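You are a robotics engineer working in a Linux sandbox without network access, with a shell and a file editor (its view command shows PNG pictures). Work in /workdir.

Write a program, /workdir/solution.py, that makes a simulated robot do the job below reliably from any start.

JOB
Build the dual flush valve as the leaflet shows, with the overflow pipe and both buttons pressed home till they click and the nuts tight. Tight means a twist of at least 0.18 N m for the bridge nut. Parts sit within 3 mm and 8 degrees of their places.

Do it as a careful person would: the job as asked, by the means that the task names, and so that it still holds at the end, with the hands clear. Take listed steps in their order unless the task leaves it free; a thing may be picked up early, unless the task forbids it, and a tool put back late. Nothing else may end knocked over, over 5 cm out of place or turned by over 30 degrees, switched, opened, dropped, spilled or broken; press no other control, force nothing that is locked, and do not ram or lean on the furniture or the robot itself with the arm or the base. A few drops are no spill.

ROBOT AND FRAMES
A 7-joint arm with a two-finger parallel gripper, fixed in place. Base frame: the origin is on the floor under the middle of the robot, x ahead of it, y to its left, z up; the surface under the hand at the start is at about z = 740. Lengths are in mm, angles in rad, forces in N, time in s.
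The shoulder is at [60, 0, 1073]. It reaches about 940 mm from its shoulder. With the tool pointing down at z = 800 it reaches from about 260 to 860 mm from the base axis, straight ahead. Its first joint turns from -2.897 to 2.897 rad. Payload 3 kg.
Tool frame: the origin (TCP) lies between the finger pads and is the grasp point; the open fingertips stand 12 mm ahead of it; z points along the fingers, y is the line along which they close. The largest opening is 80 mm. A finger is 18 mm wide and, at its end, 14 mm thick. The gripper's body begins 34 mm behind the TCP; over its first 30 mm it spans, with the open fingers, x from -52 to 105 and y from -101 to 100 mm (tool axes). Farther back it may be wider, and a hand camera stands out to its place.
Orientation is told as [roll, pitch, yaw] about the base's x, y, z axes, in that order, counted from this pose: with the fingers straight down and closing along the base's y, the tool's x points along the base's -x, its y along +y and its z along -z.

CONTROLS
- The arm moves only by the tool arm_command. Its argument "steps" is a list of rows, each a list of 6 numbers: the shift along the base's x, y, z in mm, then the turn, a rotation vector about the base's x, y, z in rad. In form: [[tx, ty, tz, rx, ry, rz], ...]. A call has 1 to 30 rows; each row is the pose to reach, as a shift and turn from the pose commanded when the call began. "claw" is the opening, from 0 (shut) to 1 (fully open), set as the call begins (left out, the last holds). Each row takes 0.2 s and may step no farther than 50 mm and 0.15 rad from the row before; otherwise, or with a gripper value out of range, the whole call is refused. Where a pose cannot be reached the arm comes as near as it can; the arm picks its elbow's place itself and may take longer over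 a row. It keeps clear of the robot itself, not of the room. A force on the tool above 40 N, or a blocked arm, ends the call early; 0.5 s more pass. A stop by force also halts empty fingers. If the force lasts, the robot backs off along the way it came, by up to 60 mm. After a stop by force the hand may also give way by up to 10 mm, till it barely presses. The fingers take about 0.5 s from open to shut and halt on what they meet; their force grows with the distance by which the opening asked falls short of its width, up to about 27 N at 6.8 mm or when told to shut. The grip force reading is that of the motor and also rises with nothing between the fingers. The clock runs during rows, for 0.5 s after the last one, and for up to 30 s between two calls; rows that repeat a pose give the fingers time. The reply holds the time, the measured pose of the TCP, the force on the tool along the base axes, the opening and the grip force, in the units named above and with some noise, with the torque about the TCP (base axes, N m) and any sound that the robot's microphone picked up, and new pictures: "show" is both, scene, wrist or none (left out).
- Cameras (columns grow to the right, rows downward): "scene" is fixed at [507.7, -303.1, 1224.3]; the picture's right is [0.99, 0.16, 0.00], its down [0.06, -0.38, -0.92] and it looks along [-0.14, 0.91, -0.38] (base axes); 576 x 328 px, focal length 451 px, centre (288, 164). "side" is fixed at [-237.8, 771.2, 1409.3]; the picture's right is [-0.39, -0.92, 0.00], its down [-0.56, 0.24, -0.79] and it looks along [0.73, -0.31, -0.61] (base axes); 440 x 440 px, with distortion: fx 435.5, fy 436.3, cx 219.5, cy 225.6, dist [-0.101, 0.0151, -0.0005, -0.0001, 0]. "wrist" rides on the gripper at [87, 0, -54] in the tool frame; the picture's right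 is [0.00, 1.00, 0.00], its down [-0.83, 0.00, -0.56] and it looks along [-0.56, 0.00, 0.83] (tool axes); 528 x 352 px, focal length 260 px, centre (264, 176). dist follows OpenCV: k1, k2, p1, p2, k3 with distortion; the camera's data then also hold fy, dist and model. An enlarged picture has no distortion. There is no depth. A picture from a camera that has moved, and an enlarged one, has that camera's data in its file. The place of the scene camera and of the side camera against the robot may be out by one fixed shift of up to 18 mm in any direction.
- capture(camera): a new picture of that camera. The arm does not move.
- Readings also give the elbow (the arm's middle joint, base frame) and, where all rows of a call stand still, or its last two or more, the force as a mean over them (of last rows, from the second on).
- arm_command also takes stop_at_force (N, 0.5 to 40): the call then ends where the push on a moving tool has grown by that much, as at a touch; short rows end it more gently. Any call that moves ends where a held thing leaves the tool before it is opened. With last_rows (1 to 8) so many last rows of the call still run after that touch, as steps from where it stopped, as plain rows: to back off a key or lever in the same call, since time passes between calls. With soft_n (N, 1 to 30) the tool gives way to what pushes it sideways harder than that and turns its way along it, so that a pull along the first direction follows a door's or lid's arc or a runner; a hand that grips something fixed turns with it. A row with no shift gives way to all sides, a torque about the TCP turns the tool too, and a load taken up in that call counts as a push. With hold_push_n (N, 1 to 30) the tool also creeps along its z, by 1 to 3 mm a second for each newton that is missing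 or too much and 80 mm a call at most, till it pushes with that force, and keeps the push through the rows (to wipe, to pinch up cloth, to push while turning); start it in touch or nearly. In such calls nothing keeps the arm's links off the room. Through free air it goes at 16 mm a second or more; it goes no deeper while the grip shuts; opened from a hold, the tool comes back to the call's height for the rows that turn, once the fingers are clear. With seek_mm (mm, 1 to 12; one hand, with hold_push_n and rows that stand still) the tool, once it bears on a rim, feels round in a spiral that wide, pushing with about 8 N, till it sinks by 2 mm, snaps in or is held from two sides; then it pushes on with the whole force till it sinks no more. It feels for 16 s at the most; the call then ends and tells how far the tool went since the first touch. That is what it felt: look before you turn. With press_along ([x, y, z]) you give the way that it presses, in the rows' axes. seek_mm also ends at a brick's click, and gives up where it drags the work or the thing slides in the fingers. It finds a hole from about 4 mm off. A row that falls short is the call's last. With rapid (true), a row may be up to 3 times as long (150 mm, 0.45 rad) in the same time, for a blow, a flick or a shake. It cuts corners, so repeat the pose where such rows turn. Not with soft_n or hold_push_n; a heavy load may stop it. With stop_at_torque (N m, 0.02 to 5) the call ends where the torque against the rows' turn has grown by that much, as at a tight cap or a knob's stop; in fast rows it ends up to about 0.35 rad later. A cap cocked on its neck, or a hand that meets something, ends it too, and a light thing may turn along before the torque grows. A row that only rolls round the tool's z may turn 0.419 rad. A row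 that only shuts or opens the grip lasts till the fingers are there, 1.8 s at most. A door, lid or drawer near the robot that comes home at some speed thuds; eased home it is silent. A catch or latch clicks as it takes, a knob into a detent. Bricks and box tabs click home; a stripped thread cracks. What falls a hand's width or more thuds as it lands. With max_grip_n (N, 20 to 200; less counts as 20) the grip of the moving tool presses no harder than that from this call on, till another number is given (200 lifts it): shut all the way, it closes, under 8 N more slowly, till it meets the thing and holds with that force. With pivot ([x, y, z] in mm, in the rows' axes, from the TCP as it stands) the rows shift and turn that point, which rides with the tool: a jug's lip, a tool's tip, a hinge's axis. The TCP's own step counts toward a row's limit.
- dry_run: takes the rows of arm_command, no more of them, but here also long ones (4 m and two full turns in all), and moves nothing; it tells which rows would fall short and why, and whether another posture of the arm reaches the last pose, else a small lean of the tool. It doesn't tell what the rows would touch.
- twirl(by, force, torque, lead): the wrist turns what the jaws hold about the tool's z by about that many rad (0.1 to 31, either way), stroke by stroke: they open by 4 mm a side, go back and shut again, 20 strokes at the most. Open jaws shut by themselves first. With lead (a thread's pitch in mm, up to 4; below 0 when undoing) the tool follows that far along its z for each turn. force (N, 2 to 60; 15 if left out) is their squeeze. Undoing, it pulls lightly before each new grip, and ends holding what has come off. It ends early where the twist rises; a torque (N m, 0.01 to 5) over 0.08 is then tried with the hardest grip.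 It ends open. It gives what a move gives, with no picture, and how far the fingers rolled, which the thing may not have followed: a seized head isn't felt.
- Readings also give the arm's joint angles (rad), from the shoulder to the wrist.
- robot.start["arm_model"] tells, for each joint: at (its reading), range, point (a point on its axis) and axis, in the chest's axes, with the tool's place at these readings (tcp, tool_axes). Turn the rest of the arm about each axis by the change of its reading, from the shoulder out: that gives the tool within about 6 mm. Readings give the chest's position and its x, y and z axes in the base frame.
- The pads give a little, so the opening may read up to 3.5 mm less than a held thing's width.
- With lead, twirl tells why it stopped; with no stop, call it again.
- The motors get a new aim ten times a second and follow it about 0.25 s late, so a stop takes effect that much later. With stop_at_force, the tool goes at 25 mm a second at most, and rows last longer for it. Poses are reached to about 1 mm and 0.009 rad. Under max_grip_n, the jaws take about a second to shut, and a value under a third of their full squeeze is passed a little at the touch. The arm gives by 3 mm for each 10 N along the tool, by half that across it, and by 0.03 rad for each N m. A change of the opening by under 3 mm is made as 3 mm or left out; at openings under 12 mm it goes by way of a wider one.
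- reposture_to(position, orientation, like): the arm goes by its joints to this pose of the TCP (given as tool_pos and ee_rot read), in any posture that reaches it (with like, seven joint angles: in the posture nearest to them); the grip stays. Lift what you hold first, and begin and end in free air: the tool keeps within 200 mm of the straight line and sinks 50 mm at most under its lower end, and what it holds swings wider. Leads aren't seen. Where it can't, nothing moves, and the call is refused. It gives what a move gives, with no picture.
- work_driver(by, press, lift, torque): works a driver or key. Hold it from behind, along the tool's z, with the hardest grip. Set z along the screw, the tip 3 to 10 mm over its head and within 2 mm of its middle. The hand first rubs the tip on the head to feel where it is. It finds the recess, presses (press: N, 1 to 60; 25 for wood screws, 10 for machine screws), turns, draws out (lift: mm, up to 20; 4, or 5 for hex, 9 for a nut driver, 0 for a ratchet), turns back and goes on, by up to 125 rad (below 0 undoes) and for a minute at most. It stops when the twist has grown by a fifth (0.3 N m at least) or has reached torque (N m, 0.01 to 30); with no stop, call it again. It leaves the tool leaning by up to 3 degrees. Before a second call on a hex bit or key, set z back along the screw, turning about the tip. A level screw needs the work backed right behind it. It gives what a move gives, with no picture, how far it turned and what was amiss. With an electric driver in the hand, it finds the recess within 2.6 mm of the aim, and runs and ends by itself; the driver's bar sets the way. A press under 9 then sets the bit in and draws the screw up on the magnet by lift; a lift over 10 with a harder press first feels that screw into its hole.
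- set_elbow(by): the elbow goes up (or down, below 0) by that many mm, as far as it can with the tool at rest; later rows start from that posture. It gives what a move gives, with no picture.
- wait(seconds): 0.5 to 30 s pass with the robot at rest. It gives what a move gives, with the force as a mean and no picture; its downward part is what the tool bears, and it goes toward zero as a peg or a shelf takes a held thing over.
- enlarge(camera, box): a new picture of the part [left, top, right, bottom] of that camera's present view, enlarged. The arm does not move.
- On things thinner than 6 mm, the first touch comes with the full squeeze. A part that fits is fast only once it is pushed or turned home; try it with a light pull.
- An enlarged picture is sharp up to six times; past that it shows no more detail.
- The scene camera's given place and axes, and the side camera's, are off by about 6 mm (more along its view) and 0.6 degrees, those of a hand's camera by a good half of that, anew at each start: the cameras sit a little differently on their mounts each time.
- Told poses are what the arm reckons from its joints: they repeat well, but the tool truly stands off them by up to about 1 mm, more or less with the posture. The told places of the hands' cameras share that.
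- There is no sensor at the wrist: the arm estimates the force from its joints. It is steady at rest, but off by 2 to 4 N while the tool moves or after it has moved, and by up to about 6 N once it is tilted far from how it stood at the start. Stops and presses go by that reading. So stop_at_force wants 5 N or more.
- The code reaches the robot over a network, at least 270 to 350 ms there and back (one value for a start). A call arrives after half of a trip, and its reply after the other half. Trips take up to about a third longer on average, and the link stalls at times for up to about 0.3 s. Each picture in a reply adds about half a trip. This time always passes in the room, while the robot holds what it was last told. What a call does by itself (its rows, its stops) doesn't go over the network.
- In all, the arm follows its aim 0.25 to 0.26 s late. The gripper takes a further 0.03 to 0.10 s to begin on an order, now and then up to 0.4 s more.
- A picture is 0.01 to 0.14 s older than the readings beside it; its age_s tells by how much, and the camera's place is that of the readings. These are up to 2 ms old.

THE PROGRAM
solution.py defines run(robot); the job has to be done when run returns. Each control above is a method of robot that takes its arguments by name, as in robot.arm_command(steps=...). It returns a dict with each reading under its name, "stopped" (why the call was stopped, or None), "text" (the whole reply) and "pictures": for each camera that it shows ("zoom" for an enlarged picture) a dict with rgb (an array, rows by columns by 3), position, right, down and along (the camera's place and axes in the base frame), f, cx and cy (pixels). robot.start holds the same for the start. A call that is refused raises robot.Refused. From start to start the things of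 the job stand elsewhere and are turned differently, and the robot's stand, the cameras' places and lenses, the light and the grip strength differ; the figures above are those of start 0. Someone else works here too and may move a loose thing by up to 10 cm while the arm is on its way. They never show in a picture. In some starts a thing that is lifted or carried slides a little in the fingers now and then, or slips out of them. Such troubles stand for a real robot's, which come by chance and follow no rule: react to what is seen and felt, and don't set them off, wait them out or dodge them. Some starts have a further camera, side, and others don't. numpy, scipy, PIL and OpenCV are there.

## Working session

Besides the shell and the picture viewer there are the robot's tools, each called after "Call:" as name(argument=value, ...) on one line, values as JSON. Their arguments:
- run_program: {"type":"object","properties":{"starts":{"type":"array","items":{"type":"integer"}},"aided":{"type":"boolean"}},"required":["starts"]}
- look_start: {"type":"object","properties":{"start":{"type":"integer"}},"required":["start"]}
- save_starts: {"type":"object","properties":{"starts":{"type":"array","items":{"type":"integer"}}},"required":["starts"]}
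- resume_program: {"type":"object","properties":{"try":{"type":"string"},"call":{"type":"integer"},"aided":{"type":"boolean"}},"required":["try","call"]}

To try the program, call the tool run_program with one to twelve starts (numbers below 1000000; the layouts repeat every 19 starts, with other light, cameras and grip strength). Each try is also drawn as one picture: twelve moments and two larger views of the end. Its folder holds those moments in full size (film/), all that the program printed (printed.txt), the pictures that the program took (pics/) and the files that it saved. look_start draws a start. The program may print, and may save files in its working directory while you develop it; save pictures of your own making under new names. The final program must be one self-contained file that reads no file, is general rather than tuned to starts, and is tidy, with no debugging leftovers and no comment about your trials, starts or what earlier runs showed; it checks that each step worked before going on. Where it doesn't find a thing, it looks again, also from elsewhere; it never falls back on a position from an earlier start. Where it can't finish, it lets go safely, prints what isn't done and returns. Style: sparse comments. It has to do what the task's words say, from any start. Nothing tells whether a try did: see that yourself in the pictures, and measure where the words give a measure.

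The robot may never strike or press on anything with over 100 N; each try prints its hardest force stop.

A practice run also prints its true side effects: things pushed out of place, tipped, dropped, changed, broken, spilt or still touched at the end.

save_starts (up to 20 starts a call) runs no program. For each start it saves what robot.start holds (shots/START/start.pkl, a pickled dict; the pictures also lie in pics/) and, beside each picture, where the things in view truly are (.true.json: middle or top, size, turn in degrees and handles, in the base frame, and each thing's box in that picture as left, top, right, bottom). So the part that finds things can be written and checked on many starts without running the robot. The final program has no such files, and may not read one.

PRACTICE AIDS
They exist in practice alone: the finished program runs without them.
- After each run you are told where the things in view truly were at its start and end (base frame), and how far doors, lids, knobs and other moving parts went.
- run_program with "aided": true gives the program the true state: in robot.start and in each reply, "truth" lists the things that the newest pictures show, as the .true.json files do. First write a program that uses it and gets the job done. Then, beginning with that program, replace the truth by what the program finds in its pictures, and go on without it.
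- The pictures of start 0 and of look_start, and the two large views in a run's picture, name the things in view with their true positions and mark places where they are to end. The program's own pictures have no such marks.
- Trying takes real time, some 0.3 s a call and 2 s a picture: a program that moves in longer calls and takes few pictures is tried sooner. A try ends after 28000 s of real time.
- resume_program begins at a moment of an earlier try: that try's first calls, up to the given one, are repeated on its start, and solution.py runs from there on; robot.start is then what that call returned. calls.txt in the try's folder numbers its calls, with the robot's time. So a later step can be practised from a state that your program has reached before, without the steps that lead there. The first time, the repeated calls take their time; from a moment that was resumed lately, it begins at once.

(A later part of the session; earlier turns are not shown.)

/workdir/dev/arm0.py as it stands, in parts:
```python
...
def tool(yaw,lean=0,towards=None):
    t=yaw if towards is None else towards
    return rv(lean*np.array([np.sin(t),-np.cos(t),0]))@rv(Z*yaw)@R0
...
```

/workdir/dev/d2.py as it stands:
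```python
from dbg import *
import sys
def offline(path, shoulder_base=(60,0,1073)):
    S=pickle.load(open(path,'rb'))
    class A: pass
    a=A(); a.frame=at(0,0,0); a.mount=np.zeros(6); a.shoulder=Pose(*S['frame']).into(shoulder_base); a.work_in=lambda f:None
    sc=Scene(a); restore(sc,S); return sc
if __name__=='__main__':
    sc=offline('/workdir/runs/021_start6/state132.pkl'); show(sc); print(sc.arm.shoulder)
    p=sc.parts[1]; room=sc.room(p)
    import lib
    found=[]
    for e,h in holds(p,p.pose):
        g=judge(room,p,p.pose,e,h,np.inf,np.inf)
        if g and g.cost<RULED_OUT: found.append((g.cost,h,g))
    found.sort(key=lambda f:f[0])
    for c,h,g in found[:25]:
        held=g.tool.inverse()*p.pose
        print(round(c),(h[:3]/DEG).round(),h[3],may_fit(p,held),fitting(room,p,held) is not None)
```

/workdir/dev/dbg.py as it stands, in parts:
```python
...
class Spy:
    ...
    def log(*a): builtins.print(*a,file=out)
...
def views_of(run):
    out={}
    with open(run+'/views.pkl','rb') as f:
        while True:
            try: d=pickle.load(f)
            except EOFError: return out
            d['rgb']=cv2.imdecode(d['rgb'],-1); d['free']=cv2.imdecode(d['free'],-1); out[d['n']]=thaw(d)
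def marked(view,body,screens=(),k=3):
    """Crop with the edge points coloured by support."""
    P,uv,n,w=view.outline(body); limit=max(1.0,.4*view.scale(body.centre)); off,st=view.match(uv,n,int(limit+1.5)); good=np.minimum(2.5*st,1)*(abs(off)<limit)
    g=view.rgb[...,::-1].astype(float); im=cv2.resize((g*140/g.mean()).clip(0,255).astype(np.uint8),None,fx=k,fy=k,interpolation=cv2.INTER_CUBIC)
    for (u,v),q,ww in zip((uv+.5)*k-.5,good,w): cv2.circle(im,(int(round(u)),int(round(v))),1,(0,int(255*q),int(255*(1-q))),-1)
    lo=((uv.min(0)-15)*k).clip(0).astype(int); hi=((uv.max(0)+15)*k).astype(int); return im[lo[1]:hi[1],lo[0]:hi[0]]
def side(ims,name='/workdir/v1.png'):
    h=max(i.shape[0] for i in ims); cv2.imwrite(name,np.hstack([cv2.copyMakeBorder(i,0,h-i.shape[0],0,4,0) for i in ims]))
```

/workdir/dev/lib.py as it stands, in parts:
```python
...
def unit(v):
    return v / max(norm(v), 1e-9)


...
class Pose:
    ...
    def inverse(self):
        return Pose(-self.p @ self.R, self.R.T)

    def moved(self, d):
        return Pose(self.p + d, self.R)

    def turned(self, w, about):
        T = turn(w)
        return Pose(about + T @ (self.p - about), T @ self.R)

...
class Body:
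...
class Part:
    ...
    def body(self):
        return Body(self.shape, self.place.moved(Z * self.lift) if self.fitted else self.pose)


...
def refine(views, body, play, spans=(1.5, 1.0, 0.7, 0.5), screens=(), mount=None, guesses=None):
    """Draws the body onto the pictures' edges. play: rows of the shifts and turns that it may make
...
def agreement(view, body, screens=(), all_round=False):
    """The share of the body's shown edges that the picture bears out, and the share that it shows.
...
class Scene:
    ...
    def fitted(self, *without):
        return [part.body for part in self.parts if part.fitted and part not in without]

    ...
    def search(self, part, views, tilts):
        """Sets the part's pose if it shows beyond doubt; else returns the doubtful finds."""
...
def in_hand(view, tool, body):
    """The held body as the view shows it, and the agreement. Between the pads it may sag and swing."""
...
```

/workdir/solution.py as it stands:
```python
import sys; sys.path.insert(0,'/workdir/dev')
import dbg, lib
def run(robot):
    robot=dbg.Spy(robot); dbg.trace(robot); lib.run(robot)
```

Call:
run_program(starts=[503,500,506,507,508,509,510,511,512])

```text
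start 503: the program ran to its end; ended at 1686 s after 801 calls; force stops 0; side effects: none; picture: runs/042_start503/film.png
truly, at the start (base frame, mm): flush seal middle [437.0, 663.0, 761.0], turned -45.0 degrees; lift tube middle [409.0, 764.0, 789.0], turned -7.0 degrees; ballast ring middle [366.0, 561.0, 754.0], turned 70.0 degrees; large float middle [287.0, 639.0, 762.0], turned -144.0 degrees; small float middle [161.0, 615.0, 758.0], turned -64.0 degrees; valve bridge middle [543.0, 303.0, 755.0], turned -45.0 degrees; green push rod middle [643.0, 497.0, 777.0], turned -11.0 degrees; blue push rod middle [387.0, 477.0, 777.0], turned 139.0 degrees; overflow pipe middle [296.0, 713.0, 801.0], turned -45.0 degrees; bridge nut middle [505.0, 267.0, 752.0], turned -56.0 degrees; small flush button middle [337.0, 496.0, 756.0], turned 124.0 degrees; bridge nut middle [646.0, 305.0, 756.0], turned 70.0 degrees; large flush button middle [581.0, 356.0, 756.0], turned -112.0 degrees
truly, at the end (base frame, mm): flush seal middle [515.0, 544.0, 781.0], turned -32.0 degrees; lift tube middle [515.0, 543.0, 824.0], turned 68.0 degrees; ballast ring middle [516.0, 543.0, 794.0], turned 96.0 degrees; large float middle [516.0, 543.0, 813.0], turned -135.0 degrees; small float middle [516.0, 543.0, 836.0], turned 126.0 degrees; valve bridge middle [514.0, 543.0, 890.0], turned -45.0 degrees; green push rod middle [502.0, 556.0, 898.0], turned -57.0 degrees; blue push rod middle [526.0, 532.0, 898.0], turned 146.0 degrees; overflow pipe middle [551.0, 580.0, 818.0], turned -101.0 degrees; bridge nut middle [554.0, 504.0, 903.0], turned 6.0 degrees; small flush button middle [502.0, 556.0, 925.0], turned 123.0 degrees; bridge nut middle [475.0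, 583.0, 903.0], turned 88.0 degrees; large flush button middle [526.0, 532.0, 925.0], turned -94.0 degrees; flush valve stand middle [523.0, 552.0, 831.0], turned -45.0 degrees; flush valve board middle [476.0, 504.0, 758.0], turned -45.0 degrees; flush valve leaflet middle [745.0, 668.0, 873.0], turned -35.0 degrees
The valve is built.

start 500: the program ran to its end; ended at 1536 s after 817 calls; force stops 0; side effects: none; picture: runs/042_start500/film.png
truly, at the start (base frame, mm): flush seal middle [402.0, 699.0, 761.0], turned -45.0 degrees; lift tube middle [367.0, 779.0, 789.0], turned -91.0 degrees; ballast ring middle [374.0, 544.0, 754.0], turned 113.0 degrees; large float middle [193.0, 602.0, 762.0], turned -166.0 degrees; small float middle [293.0, 666.0, 759.0], turned 30.0 degrees; valve bridge middle [453.0, 370.0, 755.0], turned 131.0 degrees; green push rod middle [504.0, 285.0, 777.0], turned 139.0 degrees; blue push rod middle [347.0, 436.0, 777.0], turned 49.0 degrees; overflow pipe middle [260.0, 748.0, 801.0], turned -45.0 degrees; bridge nut middle [711.0, 384.0, 756.0], turned -159.0 degrees; small flush button middle [605.0, 337.0, 756.0], turned 159.0 degrees; bridge nut middle [669.0, 419.0, 756.0], turned -116.0 degrees; large flush button middle [603.0, 457.0, 756.0], turned 50.0 degrees; flush valve board middle [441.0, 540.0, 758.0], turned -45.0 degrees; flush valve stand middle [488.0, 587.0, 831.0], turned -45.0 degrees
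truly, at the end (base frame, mm): flush seal middle [479.0, 579.0, 781.0], turned -139.0 degrees; lift tube middle [480.0, 579.0, 824.0], turned -38.0 degrees; ballast ring middle [480.0, 579.0, 794.0], turned 156.0 degrees; large float middle [480.0, 578.0, 813.0], turned -178.0 degrees; small float middle [480.0, 578.0, 836.0], turned 42.0 degrees; valve bridge middle [480.0, 577.0, 890.0], turned -46.0 degrees; green push rod middle [468.0, 590.0, 898.0], turned 168.0 degrees; blue push rod middle [492.0, 566.0, 898.0], turned 56.0 degrees; overflow pipe middle [516.0, 615.0, 818.0], turned -94.0 degrees; bridge nut middle [440.0, 618.0, 903.0], turned -126.0 degrees; small flush button middle [468.0, 590.0, 925.0], turned 153.0 degrees; bridge nut middle [519.0, 539.0, 903.0], turned -74.0 degrees; large flush button middle [492.0, 566.0, 925.0], turned 69.0 degrees; flush valve stand middle [488.0, 587.0, 831.0], turned -45.0 degrees; flush valve board middle [441.0, 540.0, 758.0], turned -45.0 degrees; flush valve leaflet middle [643.0, 756.0, 873.0], turned -54.0 degrees
The valve is built.

start 506: the program ran to its end; ended at 1953 s after 927 calls; force stops 0; side effects: none; picture: runs/042_start506/film.png
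truly, at the start (base frame, mm): flush seal middle [366.0, 663.0, 761.0], turned -45.0 degrees; lift tube middle [296.0, 697.0, 789.0], turned 52.0 degrees; ballast ring middle [89.0, 614.0, 753.0], turned 105.0 degrees; large float middle [202.0, 602.0, 762.0], turned -56.0 degrees; small float middle [240.0, 474.0, 759.0], turned -152.0 degrees; valve bridge middle [472.0, 303.0, 755.0], turned -45.0 degrees; green push rod middle [655.0, 464.0, 768.0], turned -37.0 degrees; blue push rod middle [346.0, 612.0, 777.0], turned 70.0 degrees; overflow pipe middle [225.0, 713.0, 801.0], turned -45.0 degrees; bridge nut middle [391.0, 309.0, 752.0], turned -42.0 degrees; small flush button middle [564.0, 375.0, 756.0], turned 130.0 degrees; bridge nut middle [342.0, 490.0, 756.0], turned 45.0 degrees; large flush button middle [407.0, 433.0, 756.0], turned -5.0 degrees; flush valve board middle [405.0, 504.0, 758.0], turned -45.0 degrees; flush valve stand middle [453.0, 552.0, 831.0], turned -45.0 degrees
truly, at the end (base frame, mm): flush seal middle [444.0, 544.0, 781.0], turned 28.0 degrees; lift tube middle [444.0, 543.0, 824.0], turned 28.0 degrees; ballast ring middle [445.0, 543.0, 794.0], turned -37.0 degrees; large float middle [444.0, 544.0, 813.0], turned -67.0 degrees; small float middle [444.0, 544.0, 836.0], turned -139.0 degrees; valve bridge middle [445.0, 543.0, 890.0], turned -44.0 degrees; green push rod middle [433.0, 556.0, 898.0], turned -6.0 degrees; blue push rod middle [457.0, 532.0, 898.0], turned 76.0 degrees; overflow pipe middle [480.0, 580.0, 818.0], turned -105.0 degrees; bridge nut middle [484.0, 504.0, 903.0], turned 58.0 degrees; small flush button middle [433.0, 556.0, 925.0], turned 137.0 degrees; bridge nut middle [404.0, 582.0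, 903.0], turned 113.0 degrees; large flush button middle [457.0, 532.0, 925.0], turned 14.0 degrees; flush valve stand middle [452.0, 552.0, 831.0], turned -44.0 degrees; flush valve board middle [405.0, 504.0, 758.0], turned -45.0 degrees; flush valve leaflet middle [622.0, 742.0, 873.0], turned -33.0 degrees
Setback: the overflow pipe doesn't go on.
The valve is built.

start 507: the program ran to its end; ended at 1708 s after 798 calls; force stops 0; side effects: none; picture: runs/042_start507/film.png
truly, at the start (base frame, mm): flush seal middle [331.0, 699.0, 761.0], turned -45.0 degrees; lift tube middle [216.0, 691.0, 789.0], turned 74.0 degrees; ballast ring middle [141.0, 560.0, 752.0], turned 59.0 degrees; large float middle [240.0, 504.0, 762.0], turned 95.0 degrees; small float middle [267.0, 623.0, 759.0], turned 21.0 degrees; valve bridge middle [397.0, 367.0, 755.0], turned 116.0 degrees; green push rod middle [380.0, 494.0, 777.0], turned -30.0 degrees; blue push rod middle [470.0, 426.0, 777.0], turned -97.0 degrees; overflow pipe middle [190.0, 748.0, 801.0], turned -45.0 degrees; bridge nut middle [604.0, 337.0, 756.0], turned -173.0 degrees; small flush button middle [641.0, 397.0, 756.0], turned 178.0 degrees; bridge nut middle [641.0, 465.0, 756.0], turned 1.0 degrees; large flush button middle [528.0, 380.0, 756.0], turned 167.0 degrees; flush valve board middle [370.0, 540.0, 758.0], turned -45.0 degrees
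truly, at the end (base frame, mm): flush seal middle [410.0, 579.0, 781.0], turned 62.0 degrees; lift tube middle [409.0, 578.0, 824.0], turned 100.0 degrees; ballast ring middle [409.0, 579.0, 794.0], turned -75.0 degrees; large float middle [409.0, 579.0, 813.0], turned 101.0 degrees; small float middle [409.0, 578.0, 836.0], turned -9.0 degrees; valve bridge middle [410.0, 578.0, 890.0], turned 134.0 degrees; green push rod middle [398.0, 591.0, 898.0], turned 7.0 degrees; blue push rod middle [422.0, 567.0, 898.0], turned -80.0 degrees; overflow pipe middle [446.0, 615.0, 818.0], turned -101.0 degrees; bridge nut middle [370.0, 618.0, 903.0], turned -6.0 degrees; small flush button middle [398.0, 591.0, 925.0], turned -176.0 degrees; bridge nut middle [449.0, 539.0, 903.0], turned 76.0 degrees; large flush button middle [422.0, 567.0, 925.0], turned -175.0 degrees; flush valve stand middle [418.0, 587.0, 831.0], turned -45.0 degrees; flush valve board middle [370.0, 540.0, 758.0], turned -45.0 degrees; flush valve leaflet middle [548.0, 790.0, 873.0], turned -52.0 degrees
The valve is built.

start 508: the program ran to its end; ended at 1558 s after 810 calls; force stops 0; side effects: none; picture: runs/042_start508/film.png
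truly, at the start (base frame, mm): flush seal middle [437.0, 593.0, 761.0], turned -45.0 degrees; lift tube middle [331.0, 505.0, 789.0], turned -156.0 degrees; ballast ring middle [278.0, 463.0, 754.0], turned -14.0 degrees; large float middle [238.0, 529.0, 762.0], turned 81.0 degrees; small float middle [329.0, 388.0, 759.0], turned -66.0 degrees; valve bridge middle [535.0, 199.0, 755.0], turned -43.0 degrees; green push rod middle [753.0, 269.0, 777.0], turned 89.0 degrees; blue push rod middle [737.0, 305.0, 777.0], turned 156.0 degrees; overflow pipe middle [296.0, 642.0, 801.0], turned -45.0 degrees; bridge nut middle [609.0, 367.0, 756.0], turned -125.0 degrees; small flush button middle [427.0, 423.0, 756.0], turned -71.0 degrees; bridge nut middle [633.0, 284.0, 756.0], turned -102.0 degrees; large flush button middle [697.0, 248.0, 756.0], turned -121.0 degrees; apricot towel middle [782.0, 95.0, 759.0], its own corners [[657.0, 97.0, 747.0], [790.0, -29.0, 747.0], [906.0, 105.0, 792.0], [789.0, 232.0, 747.0]], 30% lying open
truly, at the end (base frame, mm): flush seal middle [514.0, 472.0, 781.0], turned -34.0 degrees; lift tube middle [515.0, 471.0, 824.0], turned -153.0 degrees; ballast ring middle [515.0, 471.0, 794.0], turned -10.0 degrees; large float middle [514.0, 471.0, 813.0], turned 88.0 degrees; small float middle [514.0, 471.0, 836.0], turned -68.0 degrees; valve bridge middle [515.0, 472.0, 890.0], turned -45.0 degrees; green push rod middle [503.0, 484.0, 898.0], turned -151.0 degrees; blue push rod middle [527.0, 460.0, 898.0], turned -168.0 degrees; overflow pipe middle [551.0, 508.0, 818.0], turned -94.0 degrees; bridge nut middle [554.0, 432.0, 903.0], turned 14.0 degrees; small flush button middle [503.0, 484.0, 925.0], turned -47.0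 degrees; bridge nut middle [475.0, 511.0, 903.0], turned -29.0 degrees; large flush button middle [527.0, 460.0, 925.0], turned 18.0 degrees; flush valve stand middle [523.0, 480.0, 831.0], turned -45.0 degrees; flush valve board middle [476.0, 433.0, 758.0], turned -45.0 degrees; flush valve leaflet middle [714.0, 654.0, 873.0], turned -43.0 degrees
The valve is built.

start 509: the program ran to its end; ended at 1646 s after 799 calls; force stops 0; side effects: none; picture: runs/042_start509/film.png
truly, at the start (base frame, mm): flush seal middle [402.0, 628.0, 761.0], turned -45.0 degrees; lift tube middle [337.0, 663.0, 789.0], turned 102.0 degrees; ballast ring middle [320.0, 455.0, 754.0], turned -122.0 degrees; large float middle [242.0, 600.0, 762.0], turned -169.0 degrees; small float middle [330.0, 535.0, 759.0], turned -57.0 degrees; valve bridge middle [508.0, 267.0, 755.0], turned -45.0 degrees; green push rod middle [659.0, 431.0, 777.0], turned -18.0 degrees; blue push rod middle [476.0, 381.0, 777.0], turned -71.0 degrees; overflow pipe middle [260.0, 677.0, 801.0], turned -45.0 degrees; bridge nut middle [392.0, 310.0, 753.0], turned 129.0 degrees; small flush button middle [694.0, 284.0, 756.0], turned -58.0 degrees; bridge nut middle [578.0, 445.0, 756.0], turned 9.0 degrees; large flush button middle [390.0, 444.0, 756.0], turned -65.0 degrees
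truly, at the end (base frame, mm): flush seal middle [480.0, 508.0, 781.0], turned -94.0 degrees; lift tube middle [479.0, 508.0, 824.0], turned 83.0 degrees; ballast ring middle [479.0, 508.0, 794.0], turned -115.0 degrees; large float middle [478.0, 508.0, 813.0], turned 179.0 degrees; small float middle [479.0, 508.0, 836.0], turned -27.0 degrees; valve bridge middle [480.0, 507.0, 890.0], turned -45.0 degrees; green push rod middle [468.0, 520.0, 898.0], turned 30.0 degrees; blue push rod middle [492.0, 496.0, 898.0], turned -54.0 degrees; overflow pipe middle [516.0, 544.0, 818.0], turned -100.0 degrees; bridge nut middle [519.0, 468.0, 903.0], turned 134.0 degrees; small flush button middle [468.0, 520.0, 925.0], turned 80.0 degrees; bridge nut middle [440.0, 547.0, 903.0], turned 175.0 degrees; large flush button middle [492.0, 496.0, 925.0], turned -35.0 degrees; flush valve stand middle [488.0, 516.0, 831.0], turned -45.0 degrees; flush valve board middle [441.0, 469.0, 758.0], turned -45.0 degrees; flush valve leaflet middle [647.0, 727.0, 873.0], turned -39.0 degrees
The valve is built.

start 510: the program ran to its end; ended at 1645 s after 871 calls; force stops 0; side effects: none; picture: runs/042_start510/film.png
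truly, at the start (base frame, mm): flush seal middle [366.0, 522.0, 761.0], turned -45.0 degrees; lift tube middle [318.0, 389.0, 789.0], turned 114.0 degrees; ballast ring middle [267.0, 439.0, 754.0], turned -160.0 degrees; large float middle [147.0, 443.0, 762.0], turned -161.0 degrees; small float middle [236.0, 503.0, 759.0], turned -81.0 degrees; valve bridge middle [458.0, 160.0, 755.0], turned 121.0 degrees; green push rod middle [342.0, 462.0, 777.0], turned 22.0 degrees; blue push rod middle [688.0, 228.0, 777.0], turned -79.0 degrees; overflow pipe middle [225.0, 571.0, 801.0], turned -45.0 degrees; bridge nut middle [644.0, 336.0, 749.0], turned -25.0 degrees; small flush button middle [366.0, 359.0, 756.0], turned -11.0 degrees; bridge nut middle [598.0, 142.0, 756.0], turned 43.0 degrees; large flush button middle [614.0, 197.0, 756.0], turned 137.0 degrees; flush valve stand middle [453.0, 410.0, 831.0], turned -45.0 degrees; flush valve board middle [405.0, 363.0, 758.0], turned -45.0 degrees; flush valve leaflet middle [645.0, 533.0, 873.0], turned -43.0 degrees
truly, at the end (base frame, mm): flush seal middle [445.0, 402.0, 781.0], turned -147.0 degrees; lift tube middle [445.0, 401.0, 824.0], turned 72.0 degrees; ballast ring middle [445.0, 401.0, 794.0], turned -143.0 degrees; large float middle [445.0, 401.0, 813.0], turned 174.0 degrees; small float middle [445.0, 401.0, 836.0], turned -117.0 degrees; valve bridge middle [445.0, 402.0, 890.0], turned 135.0 degrees; green push rod middle [433.0, 415.0, 898.0], turned -14.0 degrees; blue push rod middle [457.0, 391.0, 898.0], turned -49.0 degrees; overflow pipe middle [481.0, 438.0, 818.0], turned -102.0 degrees; bridge nut middle [484.0, 362.0, 903.0], turned 3.0 degrees; small flush button middle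 [433.0, 415.0, 925.0], turned 25.0 degrees; bridge nut middle [405.0, 441.0, 903.0], turned -145.0 degrees; large flush button middle [457.0, 391.0, 925.0], turned -103.0 degrees; flush valve stand middle [453.0, 410.0, 831.0], turned -45.0 degrees; flush valve board middle [405.0, 363.0, 758.0], turned -45.0 degrees; flush valve leaflet middle [645.0, 533.0, 873.0], turned -43.0 degrees
Setback: the lift tube isn't where it was.
The valve is built.

start 511: the program ran to its end; ended at 1760 s after 949 calls; force stops 0; side effects: none; picture: runs/042_start511/film.png
truly, at the start (base frame, mm): flush seal middle [296.0, 663.0, 761.0], turned -45.0 degrees; lift tube middle [194.0, 644.0, 789.0], turned 40.0 degrees; ballast ring middle [230.0, 715.0, 754.0], turned -67.0 degrees; large float middle [88.0, 590.0, 762.0], turned 63.0 degrees; small float middle [243.0, 485.0, 759.0], turned -23.0 degrees; valve bridge middle [402.0, 303.0, 755.0], turned -45.0 degrees; green push rod middle [571.0, 321.0, 777.0], turned 122.0 degrees; blue push rod middle [578.0, 403.0, 777.0], turned 59.0 degrees; overflow pipe middle [154.0, 713.0, 801.0], turned -45.0 degrees; bridge nut middle [630.0, 420.0, 749.0], turned -24.0 degrees; small flush button middle [359.0, 424.0, 756.0], turned -50.0 degrees; bridge nut middle [149.0, 501.0, 756.0], turned 94.0 degrees; large flush button middle [494.0, 291.0, 756.0], turned 147.0 degrees
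truly, at the end (base frame, mm): flush seal middle [374.0, 543.0, 781.0], turned 67.0 degrees; lift tube middle [373.0, 543.0, 824.0], turned 30.0 degrees; ballast ring middle [373.0, 544.0, 794.0], turned 171.0 degrees; large float middle [374.0, 543.0, 813.0], turned 39.0 degrees; small float middle [373.0, 543.0, 836.0], turned -11.0 degrees; valve bridge middle [374.0, 543.0, 890.0], turned -45.0 degrees; green push rod middle [362.0, 556.0, 898.0], turned 116.0 degrees; blue push rod middle [386.0, 532.0, 898.0], turned 34.0 degrees; overflow pipe middle [411.0, 579.0, 818.0], turned -109.0 degrees; bridge nut middle [413.0, 503.0, 903.0], turned 8.0 degrees; small flush button middle [362.0, 556.0, 925.0], turned -44.0 degrees; bridge nut middle [334.0, 583.0, 903.0], turned 114.0 degrees; large flush button middle [386.0, 532.0, 925.0], turned -93.0 degrees; flush valve stand middle [382.0, 551.0, 831.0], turned -45.0 degrees; flush valve board middle [335.0, 504.0, 758.0], turned -45.0 degrees; flush valve leaflet middle [572.0, 722.0, 873.0], turned -53.0 degrees
Setback: the arm stopped on its way (stopped in row 4: the held thing left the tool).
Setback: the arm stopped on its way (stopped in row 13: the held thing left the tool).
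The valve is built.

start 512: the program ran to its end; ended at 1528 s after 762 calls; force stops 0; side effects: none; picture: runs/042_start512/film.png
truly, at the start (base frame, mm): flush seal middle [296.0, 663.0, 761.0], turned -45.0 degrees; lift tube middle [85.0, 595.0, 789.0], turned -54.0 degrees; ballast ring middle [232.0, 482.0, 754.0], turned 142.0 degrees; large float middle [136.0, 653.0, 762.0], turned 134.0 degrees; small float middle [166.0, 507.0, 759.0], turned -101.0 degrees; valve bridge middle [402.0, 303.0, 755.0], turned -45.0 degrees; green push rod middle [473.0, 491.0, 777.0], turned -121.0 degrees; blue push rod middle [360.0, 431.0, 777.0], turned -97.0 degrees; overflow pipe middle [154.0, 713.0, 801.0], turned -45.0 degrees; bridge nut middle [526.0, 525.0, 750.0], turned 56.0 degrees; small flush button middle [636.0, 414.0, 751.0], turned -61.0 degrees; bridge nut middle [486.0, 332.0, 756.0], turned 70.0 degrees; large flush button middle [502.0, 399.0, 756.0], turned -72.0 degrees; apricot towel middle [641.0, 166.0, 759.0], its own corners [[516.0, 168.0, 747.0], [649.0, 42.0, 747.0], [765.0, 176.0, 792.0], [648.0, 303.0, 747.0]], 30% lying open; towel basket middle [646.0, 172.0, 757.0], turned -45.0 degrees
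truly, at the end (base frame, mm): flush seal middle [365.0, 544.0, 781.0], turned 33.0 degrees; lift tube middle [364.0, 544.0, 824.0], turned -72.0 degrees; ballast ring middle [364.0, 544.0, 794.0], turned 130.0 degrees; large float middle [364.0, 543.0, 813.0], turned 1.0 degrees; small float middle [364.0, 544.0, 836.0], turned -108.0 degrees; valve bridge middle [364.0, 543.0, 890.0], turned -46.0 degrees; green push rod middle [353.0, 556.0, 898.0], turned -152.0 degrees; blue push rod middle [377.0, 531.0, 898.0], turned -80.0 degrees; overflow pipe middle [402.0, 580.0, 818.0], turned -109.0 degrees; bridge nut middle [404.0, 503.0, 903.0], turned 88.0 degrees; small flush button middle [353.0, 556.0, 925.0], turned -15.0 degrees; bridge nut middle [326.0, 583.0, 903.0], turned 130.0 degrees; large flush button middle [377.0, 531.0, 925.0], turned -42.0 degrees; flush valve stand middle [373.0, 552.0, 831.0], turned -46.0 degrees; flush valve board middle [335.0, 504.0, 758.0], turned -45.0 degrees; flush valve leaflet middle [609.0, 692.0, 873.0], turned -41.0 degrees
The valve is built.
```

```bash
cd /workdir; cp dev/lib.py solution.py; grep -h jig2 runs/042_*/log.txt; grep -c "seek" runs/042_*/log.txt runs/040_*/log.txt | tr '\n' ' '; grep -v wander runs/042_start506/log.txt | sed -n '/bring overflow/,/bring valve/p' | cut -c1-200; grep -v wander runs/042_start511/log.txt | grep -B5 -A10 Setback | cut -c1-160
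```

```text
jig2 [479.21 578.98 748.4 ] -44.97086189817754 [-4.6   0.92 -0.47  1.54 -5.75  2.31]
jig2 [515.29 543.25 749.39] -45.01979964308237 [-0.94  2.24  3.82 -3.    0.76  2.85]
jig2 [443.24 543.74 748.03] -44.93659831954667 [ 1.89 -1.29 -1.74 -1.68  6.76 -3.14]
jig2 [409.07 578.17 748.99] -45.05811197127408 [-0.19 -0.82  7.69  1.89 -6.28  3.58]
jig2 [514.57 472.62 748.25] -44.93607621767626 [ 0.87 -0.76  5.58  1.02 -6.46 -1.05]
jig2 [479.24 507.15 748.44] -45.015830164273886 [ 1.23 -0.58 -0.51 -0.74 -2.38  4.69]
jig2 [444.32 401.86 748.95] -44.976166081133805 [ 1.39 -1.08 -3.54 -6.56  1.49  3.5 ]
jig2 [372.93 543.74 748.63] -44.91928449810499 [-1.28 -2.68  5.23 -7.74  3.58  3.58]
jig2 [373.4  543.09 747.98] -45.02035541548182 [-3.43 -2.01 -8.58 -3.47 -6.29 -2.62]
runs/042_start500/log.txt:2 runs/042_start503/log.txt:4 runs/042_start506/log.txt:10 runs/042_start507/log.txt:2 runs/042_start508/log.txt:2 runs/042_start509/log.txt:2 runs/042_start510/log.txt:2 runs/042_start511/log.txt:2 runs/042_start512/log.txt:6 runs/040_start210/log.txt:2 runs/040_start229/log.txt:8 runs/040_start500/log.txt:2 runs/040_start501/log.txt:4 runs/040_start502/log.txt:0 runs/040_start503/log.txt:0 runs/040_start504/log.txt:2 runs/040_start505/log.txt:4 == bring overflow pipe #380 t610 real788
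    id overflow pipe [383, 386] 0.66 [-275.  -34.   53.] 0
  again overflow pipe (array([-274.9,  -34.2,   52.7]), 0)
  take lean0 pitch0 cost19 w38 True
  held 0.54 [-8.93  0.62 -2.97] [ 0.1 -0.   0. ]
  held 0.57 [ 0.98 -0.25  0.42] [-0.01  0.   -0.  ]
  stand [0.79] [0.3  0.51] -0.002
  push 7 False [ 0.06  0.88 14.59] [-0.14 -2.12 10.9 ]
  #405 arm_command ['hold_push_n', 'seek_mm', 'press_along'] F [0.4, 2.7, 6.3] w 22.4 ['mean force: [0.1, 0.27, 8.19]', 'the tool went since the first touch: [0.8, -1.0, -0.4]']
  seek [  1.9   53.4  120.97]
  held 0.59 [ 2.31 -0.34  0.5 ] [-0.03  0.   -0.  ]
  stand [0.77] [0.17 0.74] -0.002
  push 7 False [-0.6   0.39 13.76] [ 1.77 -0.92 11.5 ]
  #418 arm_command ['hold_push_n', 'seek_mm', 'press_along'] F [2.9, -3.4, 7.4] w 22.2 ['mean force: [0.58, -0.42, 7.43]', 'the tool went since the first touch: [-1.0, -2.3, -0.2]']
  seek [  0.83  50.64 120.87]
  held 0.67 [ 2.   -0.25 -0.13] [-0.02  0.   -0.  ]
  stand [0.79] [0.19 0.64] -0.001
  push 7 False [ 0.37 -0.18 13.49] [ 1.27  0.42 11.2 ]
  #432 arm_command ['hold_push_n', 'seek_mm', 'press_along'] F [1.8, 2.1, 7.6] w 22.2 ['mean force: [0.56, 0.06, 8.36]', 'the tool went since the first touch: [0.1, -3.1, 0.0]']
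  seek [  3.45  50.15 120.57]
Setback: the overflow pipe doesn't go on.
== survey  #445 t774 real1181
  stand [0.85 0.76 0.76 0.77 0.72 0.71] [-0.06  0.15] -0.000
  missing [] tilted [('right bridge nut', 42)]
== bring overflow pipe #488 t813 real1213
    id overflow pipe [491, 493] 0.67 [-271.  -37.   53.] 0
  again overflow pipe (array([-270.9,  -37.3,   52.7]), 0)
  take lean0 pitch0 cost19 w38 True
  held 0.60 [-0.38 -0.54  0.08] [0. 0. 0.]
  held 0.72 [-2.44  0.07 -0.61] [0.03 0.   0.  ]
  stand [0.8] [0.31 0.72] -0.002
  push 7 False [ 0.07  1.03 12.76] [ 0.92 -2.33 12.7 ]
  #513 arm_command ['hold_push_n', 'seek_mm', 'press_along'] F [-0.6, -1.2, 4.5] w 22.2 ['mean force: [1.23, -0.95, 8.1]', 'the tool went since the first touch: [3.2, 2.5, -17.0]', 'stopped in row 3: 
  seek [  0.98  58.   104.37]
  #517 arm_command [] F [-6.6, -9.7, 20.8] w 22.2 ['heard: snap']
  push 27 True [0.14 1.82 1.96] [  2.18 -11.53  20.8 ]
== secure overflow pipe #521 t884 real1351
  stand [0.75 0.63] [0.03 0.52] 0.003
  guide 0.71 [ 0.32 -0.08  0.72] tilt 0
== bring valve bridge #532 t898 real1362
== bring ballast ring #218 t322 real454
  again ballast ring (array([-223. ,   20.1,    5.7]), 0)
  take lean0 pitch0 cost25 w52 True
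  held 0.71 [ 0.02 -0.18  0.13] [-0.  0.  0.]
  #235 arm_command [] F [-1.4, -0.5, 2.7] w 0.0 ['heard: thud', 'stopped in row 4: the held thing left the tool; the commanded pose is now the measured one']
Setback: the arm stopped on its way (stopped in row 4: the held thing left the tool).
== survey  #239 t367 real493
  stand [0.82 0.78 0.68 0.7  0.68 0.73] [-0.27  0.06] -0.002
  again ballast ring None
    id ballast ring pan 0.63 [-122.   23.   15.] 33
    id ballast ring [293, 297] 0.70 [-122.   23.   14.] 32
  missing [] tilted [('ballast ring', 32), ('right bridge nut', 20)]
== bring ballast ring #297 t442 real555
    id ballast ring [301, 305] 0.70 [-122.   23.   14.] 32
  again ballast ring (array([-122.1,   23. ,   14.4]), 32)
  take lean40 pitch71 cost127 w48 False
  held 0.97 [-0.34 -0.1   0.36] [0. 0. 0.]
== set_down  #314 t503 real618
  #319 arm_command ['stop_at_force'] F [-3.4, -0.4, 1.5] w 0.0 ['stopped in row 13: the held thing left the tool; the commanded pose is now the measured one']
Setback: the arm stopped on its way (stopped in row 13: the held thing left the tool).
== survey  #323 t529 real640
  straightened #341 () [0.757, -0.091, -0.009, 2.306, -0.012, 1.105, 0.229] [ 181. -146.  263.]
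  stand [0.64 0.79 0.84 0.7  0.78 0.  ] [-0.02  0.07] 0.001
  again ballast ring None
    id ballast ring pan 0.60 [-230.  -90.    5.] 0
    id ballast ring [381, 383] 0.73 [-230.  -90.    6.] 0
  missing [] tilted [('right bridge nut', 20)]
== bring ballast ring #383 t606 real696
  again ballast ring (array([-229.8,  -90.1,    5.6]), 0)
  take lean0 pitch0 cost26 w52 True
```

```bash
cd /workdir/dev; export OMP_NUM_THREADS=1 OPENBLAS_NUM_THREADS=1; for f in ../runs/0{33,40,42}_*/log.txt; do echo -n "${f:8:12} "; grep -v wander $f | sed -n '/bring overflow/,/secure overflow/p' | grep "held\|seek \[" | sed 's/  held //; s/\] \[.*/]/; s/  seek.*/SEEK/' | tr '\n' ' '; echo; done; cat > r9.py <<'E'
from d2 import *
V=views_of('/workdir/runs/042_start506'); sc=offline('/workdir/runs/042_start506/state380.pkl'); p=sc.parts[5]
ns=[n for n in V if 386<n<410]; print(ns); ims=[]
for n in ns[1:3]:
    v=V[n]; tool=Pose(*v.tool); body=Body(PIPE,Pose(tool.p-Z*(88-3+3),np.eye(3))); 
    for drop in (82,85,88):
        b=Body(PIPE,Pose(tool.p-Z*drop,np.eye(3))); print(n,drop,agreement(v,b))
    b=Body(PIPE,Pose(tool.p-Z*88,np.eye(3))); s,fit=in_hand(v,tool,b); print(s,(fit.pose.p-b.pose.p)@tool.R)
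    ims+=[marked(v,b,k=2),marked(v,fit,k=2)]
side(ims)
E
python r9.py
```

```text
033_start200 0.70 [-0.52 -0.32 -0.31] 0.62 [1.69 0.86 0.22]   #392 arm_command ['hold_push_n', 'seek_mm', 'press_along'] F [1.6, -1.1, 1.2] w 22.2 ['mean force: [0.04, 0.09, 4.59]', 'the tool went since the first touch: [-1.8, 0.5, -14.2]', 'stopped in row 3: it sank and bears again, or is held from two sides; the commanded pose is now the measured one'] SEEK 
033_start201 0.56 [-0.23 -0.23  0.36] 0.69 [ 0.67  0.03 -0.77]   #445 arm_command ['hold_push_n', 'seek_mm', 'press_along'] F [0.2, 0.4, 1.2] w 23.5 ['mean force: [-1.96, -0.41, 5.26]', 'the tool went since the first touch: [-0.5, -2.8, -14.4]', 'stopped in row 3: it sank and bears again, or is held from two sides; the commanded pose is now the measured one'] SEEK 
033_start202 0.73 [ 0.05 -0.11  0.05] 0.71 [-0.64 -0.48  0.22]   #529 arm_command ['hold_push_n', 'seek_mm', 'press_along'] F [0.6, -1.0, 0.3] w 23.2 ['mean force: [0.09, -1.97, 4.56]', 'the tool went since the first touch: [1.0, 0.5, -14.4]', 'stopped in row 3: it sank and bears again, or is held from two sides; the commanded pose is now the measured one'] SEEK 
033_start203 0.62 [-0.53 -0.78 -0.48] 0.72 [1.28 0.06 0.16]   #427 arm_command ['hold_push_n', 'seek_mm', 'press_along'] F [0.0, 0.9, 1.0] w 22.3 ['mean force: [-0.6, -0.61, 6.25]', 'the tool went since the first touch: [-1.4, -3.4, -14.3]', 'stopped in row 3: it sank and bears again, or is held from two sides; the commanded pose is now the measured one'] SEEK 
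033_start204 0.45 [ 1.06  0.65 -3.26] 0.61 [ 0.45  0.32 -0.15]   #451 arm_command ['hold_push_n', 'seek_mm', 'press_along'] F [0.8, 0.7, 1.5] w 23.7 ['mean force: [-0.73, -1.09, 5.38]', 'the tool went since the first touch: [-2.0, -2.1, -14.4]', 'stopped in row 3: it sank and bears again, or is held from two sides; the commanded pose is now the measured one'] SEEK 
033_start205 0.68 [0.19 0.47 0.33] 0.72 [-0.34 -0.19 -0.08]   #518 arm_command ['hold_push_n', 'seek_mm', 'press_along'] F [-0.5, -1.2, 0.1] w 23.2 ['mean force: [-1.37, -1.47, 3.13]', 'the tool went since the first touch: [0.0, 0.6, -14.6]', 'stopped in row 3: it sank and bears again, or is held from two sides; the commanded pose is now the measured one'] SEEK 
033_start206 0.69 [-0.1   0.54 -0.48] 0.57 [ 0.42  0.04 -0.17] 
033_start207 0.59 [ 0.38 -0.22  0.  ] 0.52 [ 0.4  -0.01  0.28] 
033_start208 0.54 [0.14 0.68 8.64] 0.63 [0.08 0.08 0.68] SEEK 
040_start210 0.69 [-0.74 -0.64 -0.23] 0.70 [0.8  0.45 0.29]   #523 arm_command ['hold_push_n', 'seek_mm', 'press_along'] F [-0.3, -1.3, 2.1] w 22.2 ['mean force: [0.23, -0.86, 6.23]', 'the tool went since the first touch: [-0.9, 2.1, -14.6]', 'stopped in row 3: it sank and bears again, or is held from two sides; the commanded pose is now the measured one'] SEEK 
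040_start229 0.56 [-5.63 -1.22 -2.95] 0.66 [0.85 1.29 0.34] SEEK 0.68 [ 1.39 -0.85 -3.33]   #475 arm_command ['hold_push_n', 'seek_mm', 'press_along'] F [0.7, 0.3, 1.4] w 22.3 ['mean force: [2.03, -0.17, 6.29]', 'the tool went since the first touch: [2.8, 0.9, -16.1]', 'stopped in row 3: it sank and bears again, or is held from two sides; the commanded pose is now the measured one'] SEEK 
040_start500 0.42 [-0.71  0.46 -0.35] 0.50 [-0.35  0.6   0.37]   #644 arm_command ['hold_push_n', 'seek_mm', 'press_along'] F [-2.0, 1.6, 1.9] w 23.0 ['mean force: [-0.78, -0.97, 6.07]', 'the tool went since the first touch: [-0.4, 3.1, -14.4]', 'stopped in row 3: it sank and bears again, or is held from two sides; the commanded pose is now the measured one'] SEEK 
040_start501 0.75 [0.11 0.4  0.11] 0.75 [ 0.54  0.11 -0.05]   #408 arm_command ['hold_push_n', 'seek_mm', 'press_along'] F [1.8, 0.1, 0.9] w 23.9 ['mean force: [-0.26, 1.06, 4.36]', 'the tool went since the first touch: [-1.3, 1.8, -14.4]', 'stopped in row 3: it sank and bears again, or is held from two sides; the commanded pose is now the measured one'] SEEK 
040_start502 0.68 [ 0.01 -0.43  0.24] 0.71 [-0.1   0.4  -0.42] 
040_start503 
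040_start504 0.64 [-0.26 -0.92 -0.03] 0.57 [ 0.18  1.19 -0.06] 
040_start505 0.72 [-0.86  0.08 -0.1 ] 0.74 [ 0.67 -0.52 -0.57] 
042_start500 0.44 [-0.16  0.1  -0.05] 0.59 [0.1  0.72 0.04]   #433 arm_command ['hold_push_n', 'seek_mm', 'press_along'] F [-0.8, 0.3, 2.1] w 23.6 ['mean force: [-1.75, -1.31, 5.22]', 'the tool went since the first touch: [0.5, 0.8, -14.5]', 'stopped in row 3: it sank and bears again, or is held from two sides; the commanded pose is now the measured one'] SEEK 
042_start503 0.72 [-0.18 -0.62  0.  ] 0.66 [0.83 1.18 0.31] 
042_start506 0.54 [-8.93  0.62 -2.97] 0.57 [ 0.98 -0.25  0.42] SEEK 0.59 [ 2.31 -0.34  0.5 ] SEEK 0.67 [ 2.   -0.25 -0.13] SEEK 0.60 [-0.38 -0.54  0.08] 0.72 [-2.44  0.07 -0.61]   #513 arm_command ['hold_push_n', 'seek_mm', 'press_along'] F [-0.6, -1.2, 4.5] w 22.2 ['mean force: [1.23, -0.95, 8.1]', 'the tool went since the first touch: [3.2, 2.5, -17.0]', 'stopped in row 3: it sank and bears again, or is held from two sides; the commanded pose is now the measured one'] SEEK 
042_start507 0.69 [ 0.55 -0.21 -0.27] 0.72 [-0.19 -0.26 -0.38]   #414 arm_command ['hold_push_n', 'seek_mm', 'press_along'] F [0.7, 0.2, 0.5] w 23.0 ['mean force: [-0.18, -0.18, 3.93]', 'the tool went since the first touch: [-0.6, -3.3, -14.4]', 'stopped in row 3: it sank and bears again, or is held from two sides; the commanded pose is now the measured one'] SEEK 
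042_start508 0.62 [ 1.58 -0.26 -2.74] 0.76 [ 0.41  0.07 -0.07]   #424 arm_command ['hold_push_n', 'seek_mm', 'press_along'] F [-0.5, -0.7, 1.8] w 23.7 ['mean force: [-0.55, -0.73, 6.5]', 'the tool went since the first touch: [-2.5, -0.8, -14.4]', 'stopped in row 3: it sank and bears again, or is held from two sides; the commanded pose is now the measured one'] SEEK 
042_start509 0.58 [0.28 0.16 0.11] 0.67 [ 0.62 -0.6  -0.07] 
042_start510 0.63 [-0.36 -0.32 -0.12] 0.70 [-0.7  -0.31 -0.02]   #485 arm_command ['hold_push_n', 'seek_mm', 'press_along'] F [1.8, -0.7, 0.1] w 22.8 ['mean force: [0.22, -0.69, 4.46]', 'the tool went since the first touch: [2.4, 3.8, -14.1]', 'stopped in row 3: it sank and bears again, or is held from two sides; the commanded pose is now the measured one'] SEEK 
042_start511 0.73 [ 0.37 -0.31 -0.21] 0.75 [-1.08  0.86 -0.33] 
042_start512 0.68 [ 0.29 -0.7  -0.28] 0.58 [-0.19  1.   -0.23]   #382 arm_command ['hold_push_n', 'seek_mm', 'press_along'] F [0.0, -0.7, 1.8] w 22.0 ['mean force: [1.08, 0.21, 5.75]', 'the tool went since the first touch: [0.8, 1.4, -14.3]', 'stopped in row 3: it sank and bears again, or is held from two sides; the commanded pose is now the measured one'] SEEK 
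[391, 395, 399, 400]
395 82 (0.5151752630147667, 0.455649419218585)
395 85 (0.4337253550445037, 0.5860612460401267)
395 88 (0.5463522793404061, 0.6494192185850053)
0.5084125386551934 [-8.83  0.47 -3.37]
399 82 (0.5118607898750761, 0.520440251572327)
399 85 (0.548600432581934, 0.5990566037735848)
399 88 (0.4656258578767591, 0.6640461215932913)
0.5800533881255853 [10.38  1.21  0.31]
```

View /workdir/v1.png

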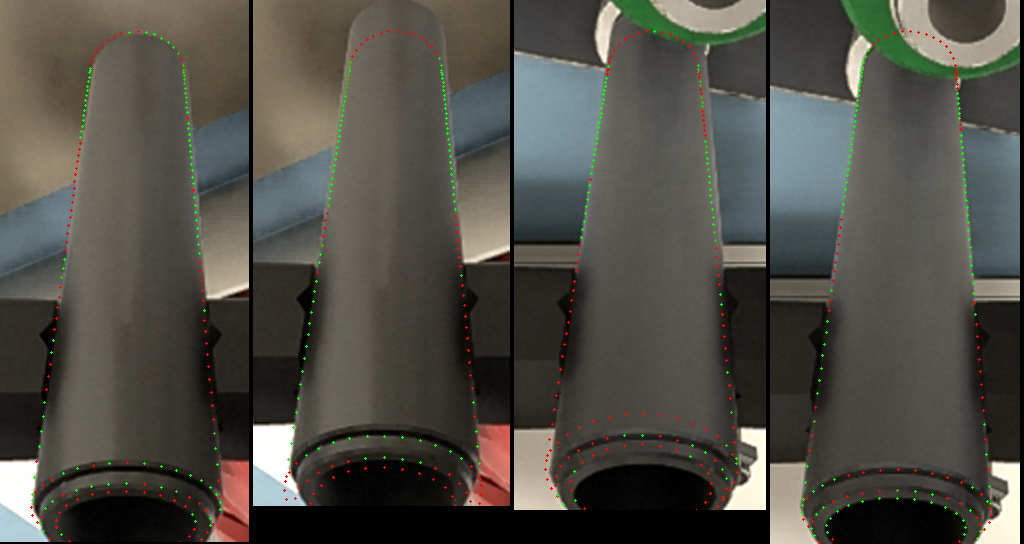

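```bash
cd /workdir/dev; export OMP_NUM_THREADS=1 OPENBLAS_NUM_THREADS=1; cat > r10.py <<'E'
from d2 import *
import glob,re
def new(view, tool, body, screens):
    y = tool.R[:, 1]
    sag = unit((Z @ y) * y - Z)
    shifts = [np.r_[d, 0, 0, 0] for d in (1.5 * sag, 0.7 * y)]
    turns = [np.r_[np.cross(w, body.centre - tool.p), w] for w in (0.02 * y, 0.01 * np.cross(y, sag))]
    best = agreement(view, body, screens)[0], body
    for pitch, drop in product((0, 0.1, -0.1, 0.2, -0.2), (0, 3, 6, -3, 9)):
        guess = Body(body.shape, body.pose.turned(y * pitch, tool.p).moved(sag * drop))
        fit = refine([view], guess, np.array(shifts + turns), (2, 1.2, 0.7, 0.4, 0.3), screens)
        share = agreement(view, fit, screens)[0] - 0.1 * bool(pitch or drop)
        best = max(best, (share, fit), key=lambda option: option[0])
        if best[0] > SURE and drop == 9:
            break
    return best
for run in sorted(glob.glob('/workdir/runs/033_*')+glob.glob('/workdir/runs/04[02]_*'))[int(sys.argv[1])::2]:
    T=open(run+'/log.txt').read(); m=re.search(r'== bring overflow pipe #(\d+)(.*?)== ',T,re.S)
    if not m or 'lean0 pitch0' not in m[2] or m[2].count('held 0')<2: continue
    n0=int(m[1]); V=views_of(run); sc=offline(run+'/state%d.pkl'%n0)
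    vs=[V[n] for n in sorted(V) if n>n0 and 19<V[n].width<25][:2]; out=[]
    for f in (lambda v,t,b,s:in_hand(v,t,b),new):
        tool=Pose(*vs[0].tool); prior=held=tool.inverse()*Pose(tool.p-88*Z,np.eye(3)); row=''
        for v in vs:
            tool=Pose(*v.tool); s,b=f(v,tool,Body(PIPE,tool*held),sc.fitted()); held=tool.inverse()*b.pose
            row+=' %.2f [%5.1f %4.1f %4.1f]'%(s,*(held.p-prior.p))
        out.append(row)
    print(run[-12:],' |'.join(out),'seek' if 'seek' in m[2] else '',flush=True)
E
(timeout 560 python r10.py 0 > /tmp/a.txt 2>&1 & timeout 560 python r10.py 1 > /tmp/b.txt 2>&1; wait); sort /tmp/a.txt /tmp/b.txt
```

```text
033_start200  0.71 [ -0.5 -0.3 -0.7] 0.62 [  1.1  0.6 -0.5] | 0.71 [ -0.5 -0.3 -0.7] 0.65 [ -0.5 -0.3 -0.7] seek
033_start201  0.56 [ -0.3 -0.2  0.1] 0.69 [  0.4 -0.2 -0.7] | 0.61 [  0.0  0.0  0.0] 0.70 [  0.5 -0.2 -0.7] seek
033_start202  0.60 [  0.8 -0.4  0.0] 0.58 [  0.5 -0.7  0.4] | 0.60 [  0.8 -0.4  0.0] 0.58 [  0.5 -0.7  0.4] seek
033_start203  0.60 [ -0.9 -0.5  0.2] 0.62 [  0.7 -0.3  0.0] | 0.60 [ -0.9 -0.5  0.2] 0.66 [  0.1 -0.3 -0.1] seek
033_start204  0.46 [  1.3  0.5 -2.9] 0.60 [  1.8  0.8 -3.1] | 0.46 [  1.3  0.5 -2.9] 0.61 [  1.8  0.8 -3.1] seek
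033_start205  0.67 [  0.3  0.1 -0.3] 0.73 [ -0.1 -0.1 -0.4] | 0.67 [  0.3  0.1 -0.3] 0.73 [ -0.1 -0.1 -0.4] seek
033_start206  0.70 [  0.0  0.5 -0.6] 0.57 [  0.7  0.7 -0.3] | 0.70 [  0.0  0.5 -0.6] 0.60 [  0.8  0.7 -0.1] 
033_start207  0.64 [  0.6  0.1  0.5] 0.61 [  1.0  0.4  1.0] | 0.64 [  0.6  0.1  0.5] 0.62 [  1.3  0.5  1.0] 
033_start208  0.46 [ -7.7  0.1  6.2] 0.63 [ -5.0 -0.3  7.2] | 0.46 [ -7.7  0.1  6.2] 0.63 [ -5.0 -0.3  7.2] seek
040_start210  0.69 [ -0.7 -0.7 -0.1] 0.68 [  0.1 -0.2  0.2] | 0.69 [ -0.7 -0.7 -0.1] 0.64 [  0.1 -0.2  0.2] seek
040_start229  0.56 [ -5.5 -1.2 -3.0] 0.64 [ -4.8  0.1 -2.7] | 0.56 [ -5.5 -1.2 -3.0] 0.65 [ -4.6  0.1 -2.6] seek
040_start500  0.41 [ -8.6  0.7 -0.4] 0.52 [  0.1  0.6 -0.8] | 0.41 [ -8.6  0.7 -0.4] 0.52 [  0.1  0.6 -0.8] seek
040_start501  0.72 [ -0.2  0.6 -0.1] 0.78 [  0.4  0.8 -0.1] | 0.72 [ -0.2  0.6 -0.1] 0.78 [  0.3  0.8 -0.1] seek
040_start502  0.69 [ -0.3 -0.4 -0.2] 0.80 [ -0.4 -0.0 -0.6] | 0.69 [ -0.3 -0.4 -0.2] 0.77 [  0.1  0.0 -0.6] 
040_start504  0.62 [  0.2 -1.2  0.3] 0.54 [  0.4  0.1  0.2] | 0.62 [  0.2 -1.2  0.3] 0.55 [  0.5  0.1  0.3] 
040_start505  0.71 [ -1.0  0.5 -0.2] 0.72 [  0.1 -0.0 -0.8] | 0.71 [ -1.0  0.5 -0.2] 0.72 [  0.0 -0.0 -0.8] 
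042_start500  0.44 [ -0.1 -0.0  0.4] 0.61 [ -0.2  0.7  0.4] | 0.44 [ -0.1 -0.0  0.4] 0.57 [  0.1  0.7  0.4] seek
042_start503  0.60 [ -9.0 -0.0 -1.1] 0.66 [ -5.5 -0.8  0.0] | 0.60 [ -9.0 -0.0 -1.1] 0.66 [ -5.5 -0.8  0.0] 
042_start506  0.51 [ -8.8  0.5 -3.4] 0.56 [ -7.8  0.2 -3.0] | 0.55 [  0.0  0.0  0.0] 0.75 [  1.4  1.2 -0.1] seek
042_start507  0.63 [  0.5 -0.3 -0.0] 0.70 [  0.2 -0.4 -0.4] | 0.63 [  0.5 -0.3 -0.0] 0.69 [  0.5 -0.3 -0.0] seek
042_start508  0.65 [ -0.0 -0.1 -0.1] 0.72 [  1.2  0.1 -0.3] | 0.65 [ -0.0 -0.1 -0.1] 0.77 [  0.8  0.1 -0.4] seek
042_start509  0.52 [  0.5  0.4 -0.0] 0.67 [  1.2 -0.2  0.4] | 0.52 [  0.5  0.4 -0.0] 0.67 [  0.9 -0.2  0.4] 
042_start510  0.67 [ -0.4 -0.2  0.1] 0.68 [ -1.2 -0.5  0.1] | 0.67 [ -0.4 -0.2  0.1] 0.70 [ -1.6 -0.5  0.1] seek
042_start511  0.76 [ -0.1 -0.4  0.2] 0.66 [ -1.1  0.4 -0.2] | 0.76 [ -0.1 -0.4  0.2] 0.63 [ -0.6  0.4 -0.1] 
042_start512  0.67 [  0.4 -0.7 -0.4] 0.58 [  0.1  0.3 -0.7] | 0.67 [  0.4 -0.7 -0.4] 0.58 [  0.2  0.3 -0.7] seek
```

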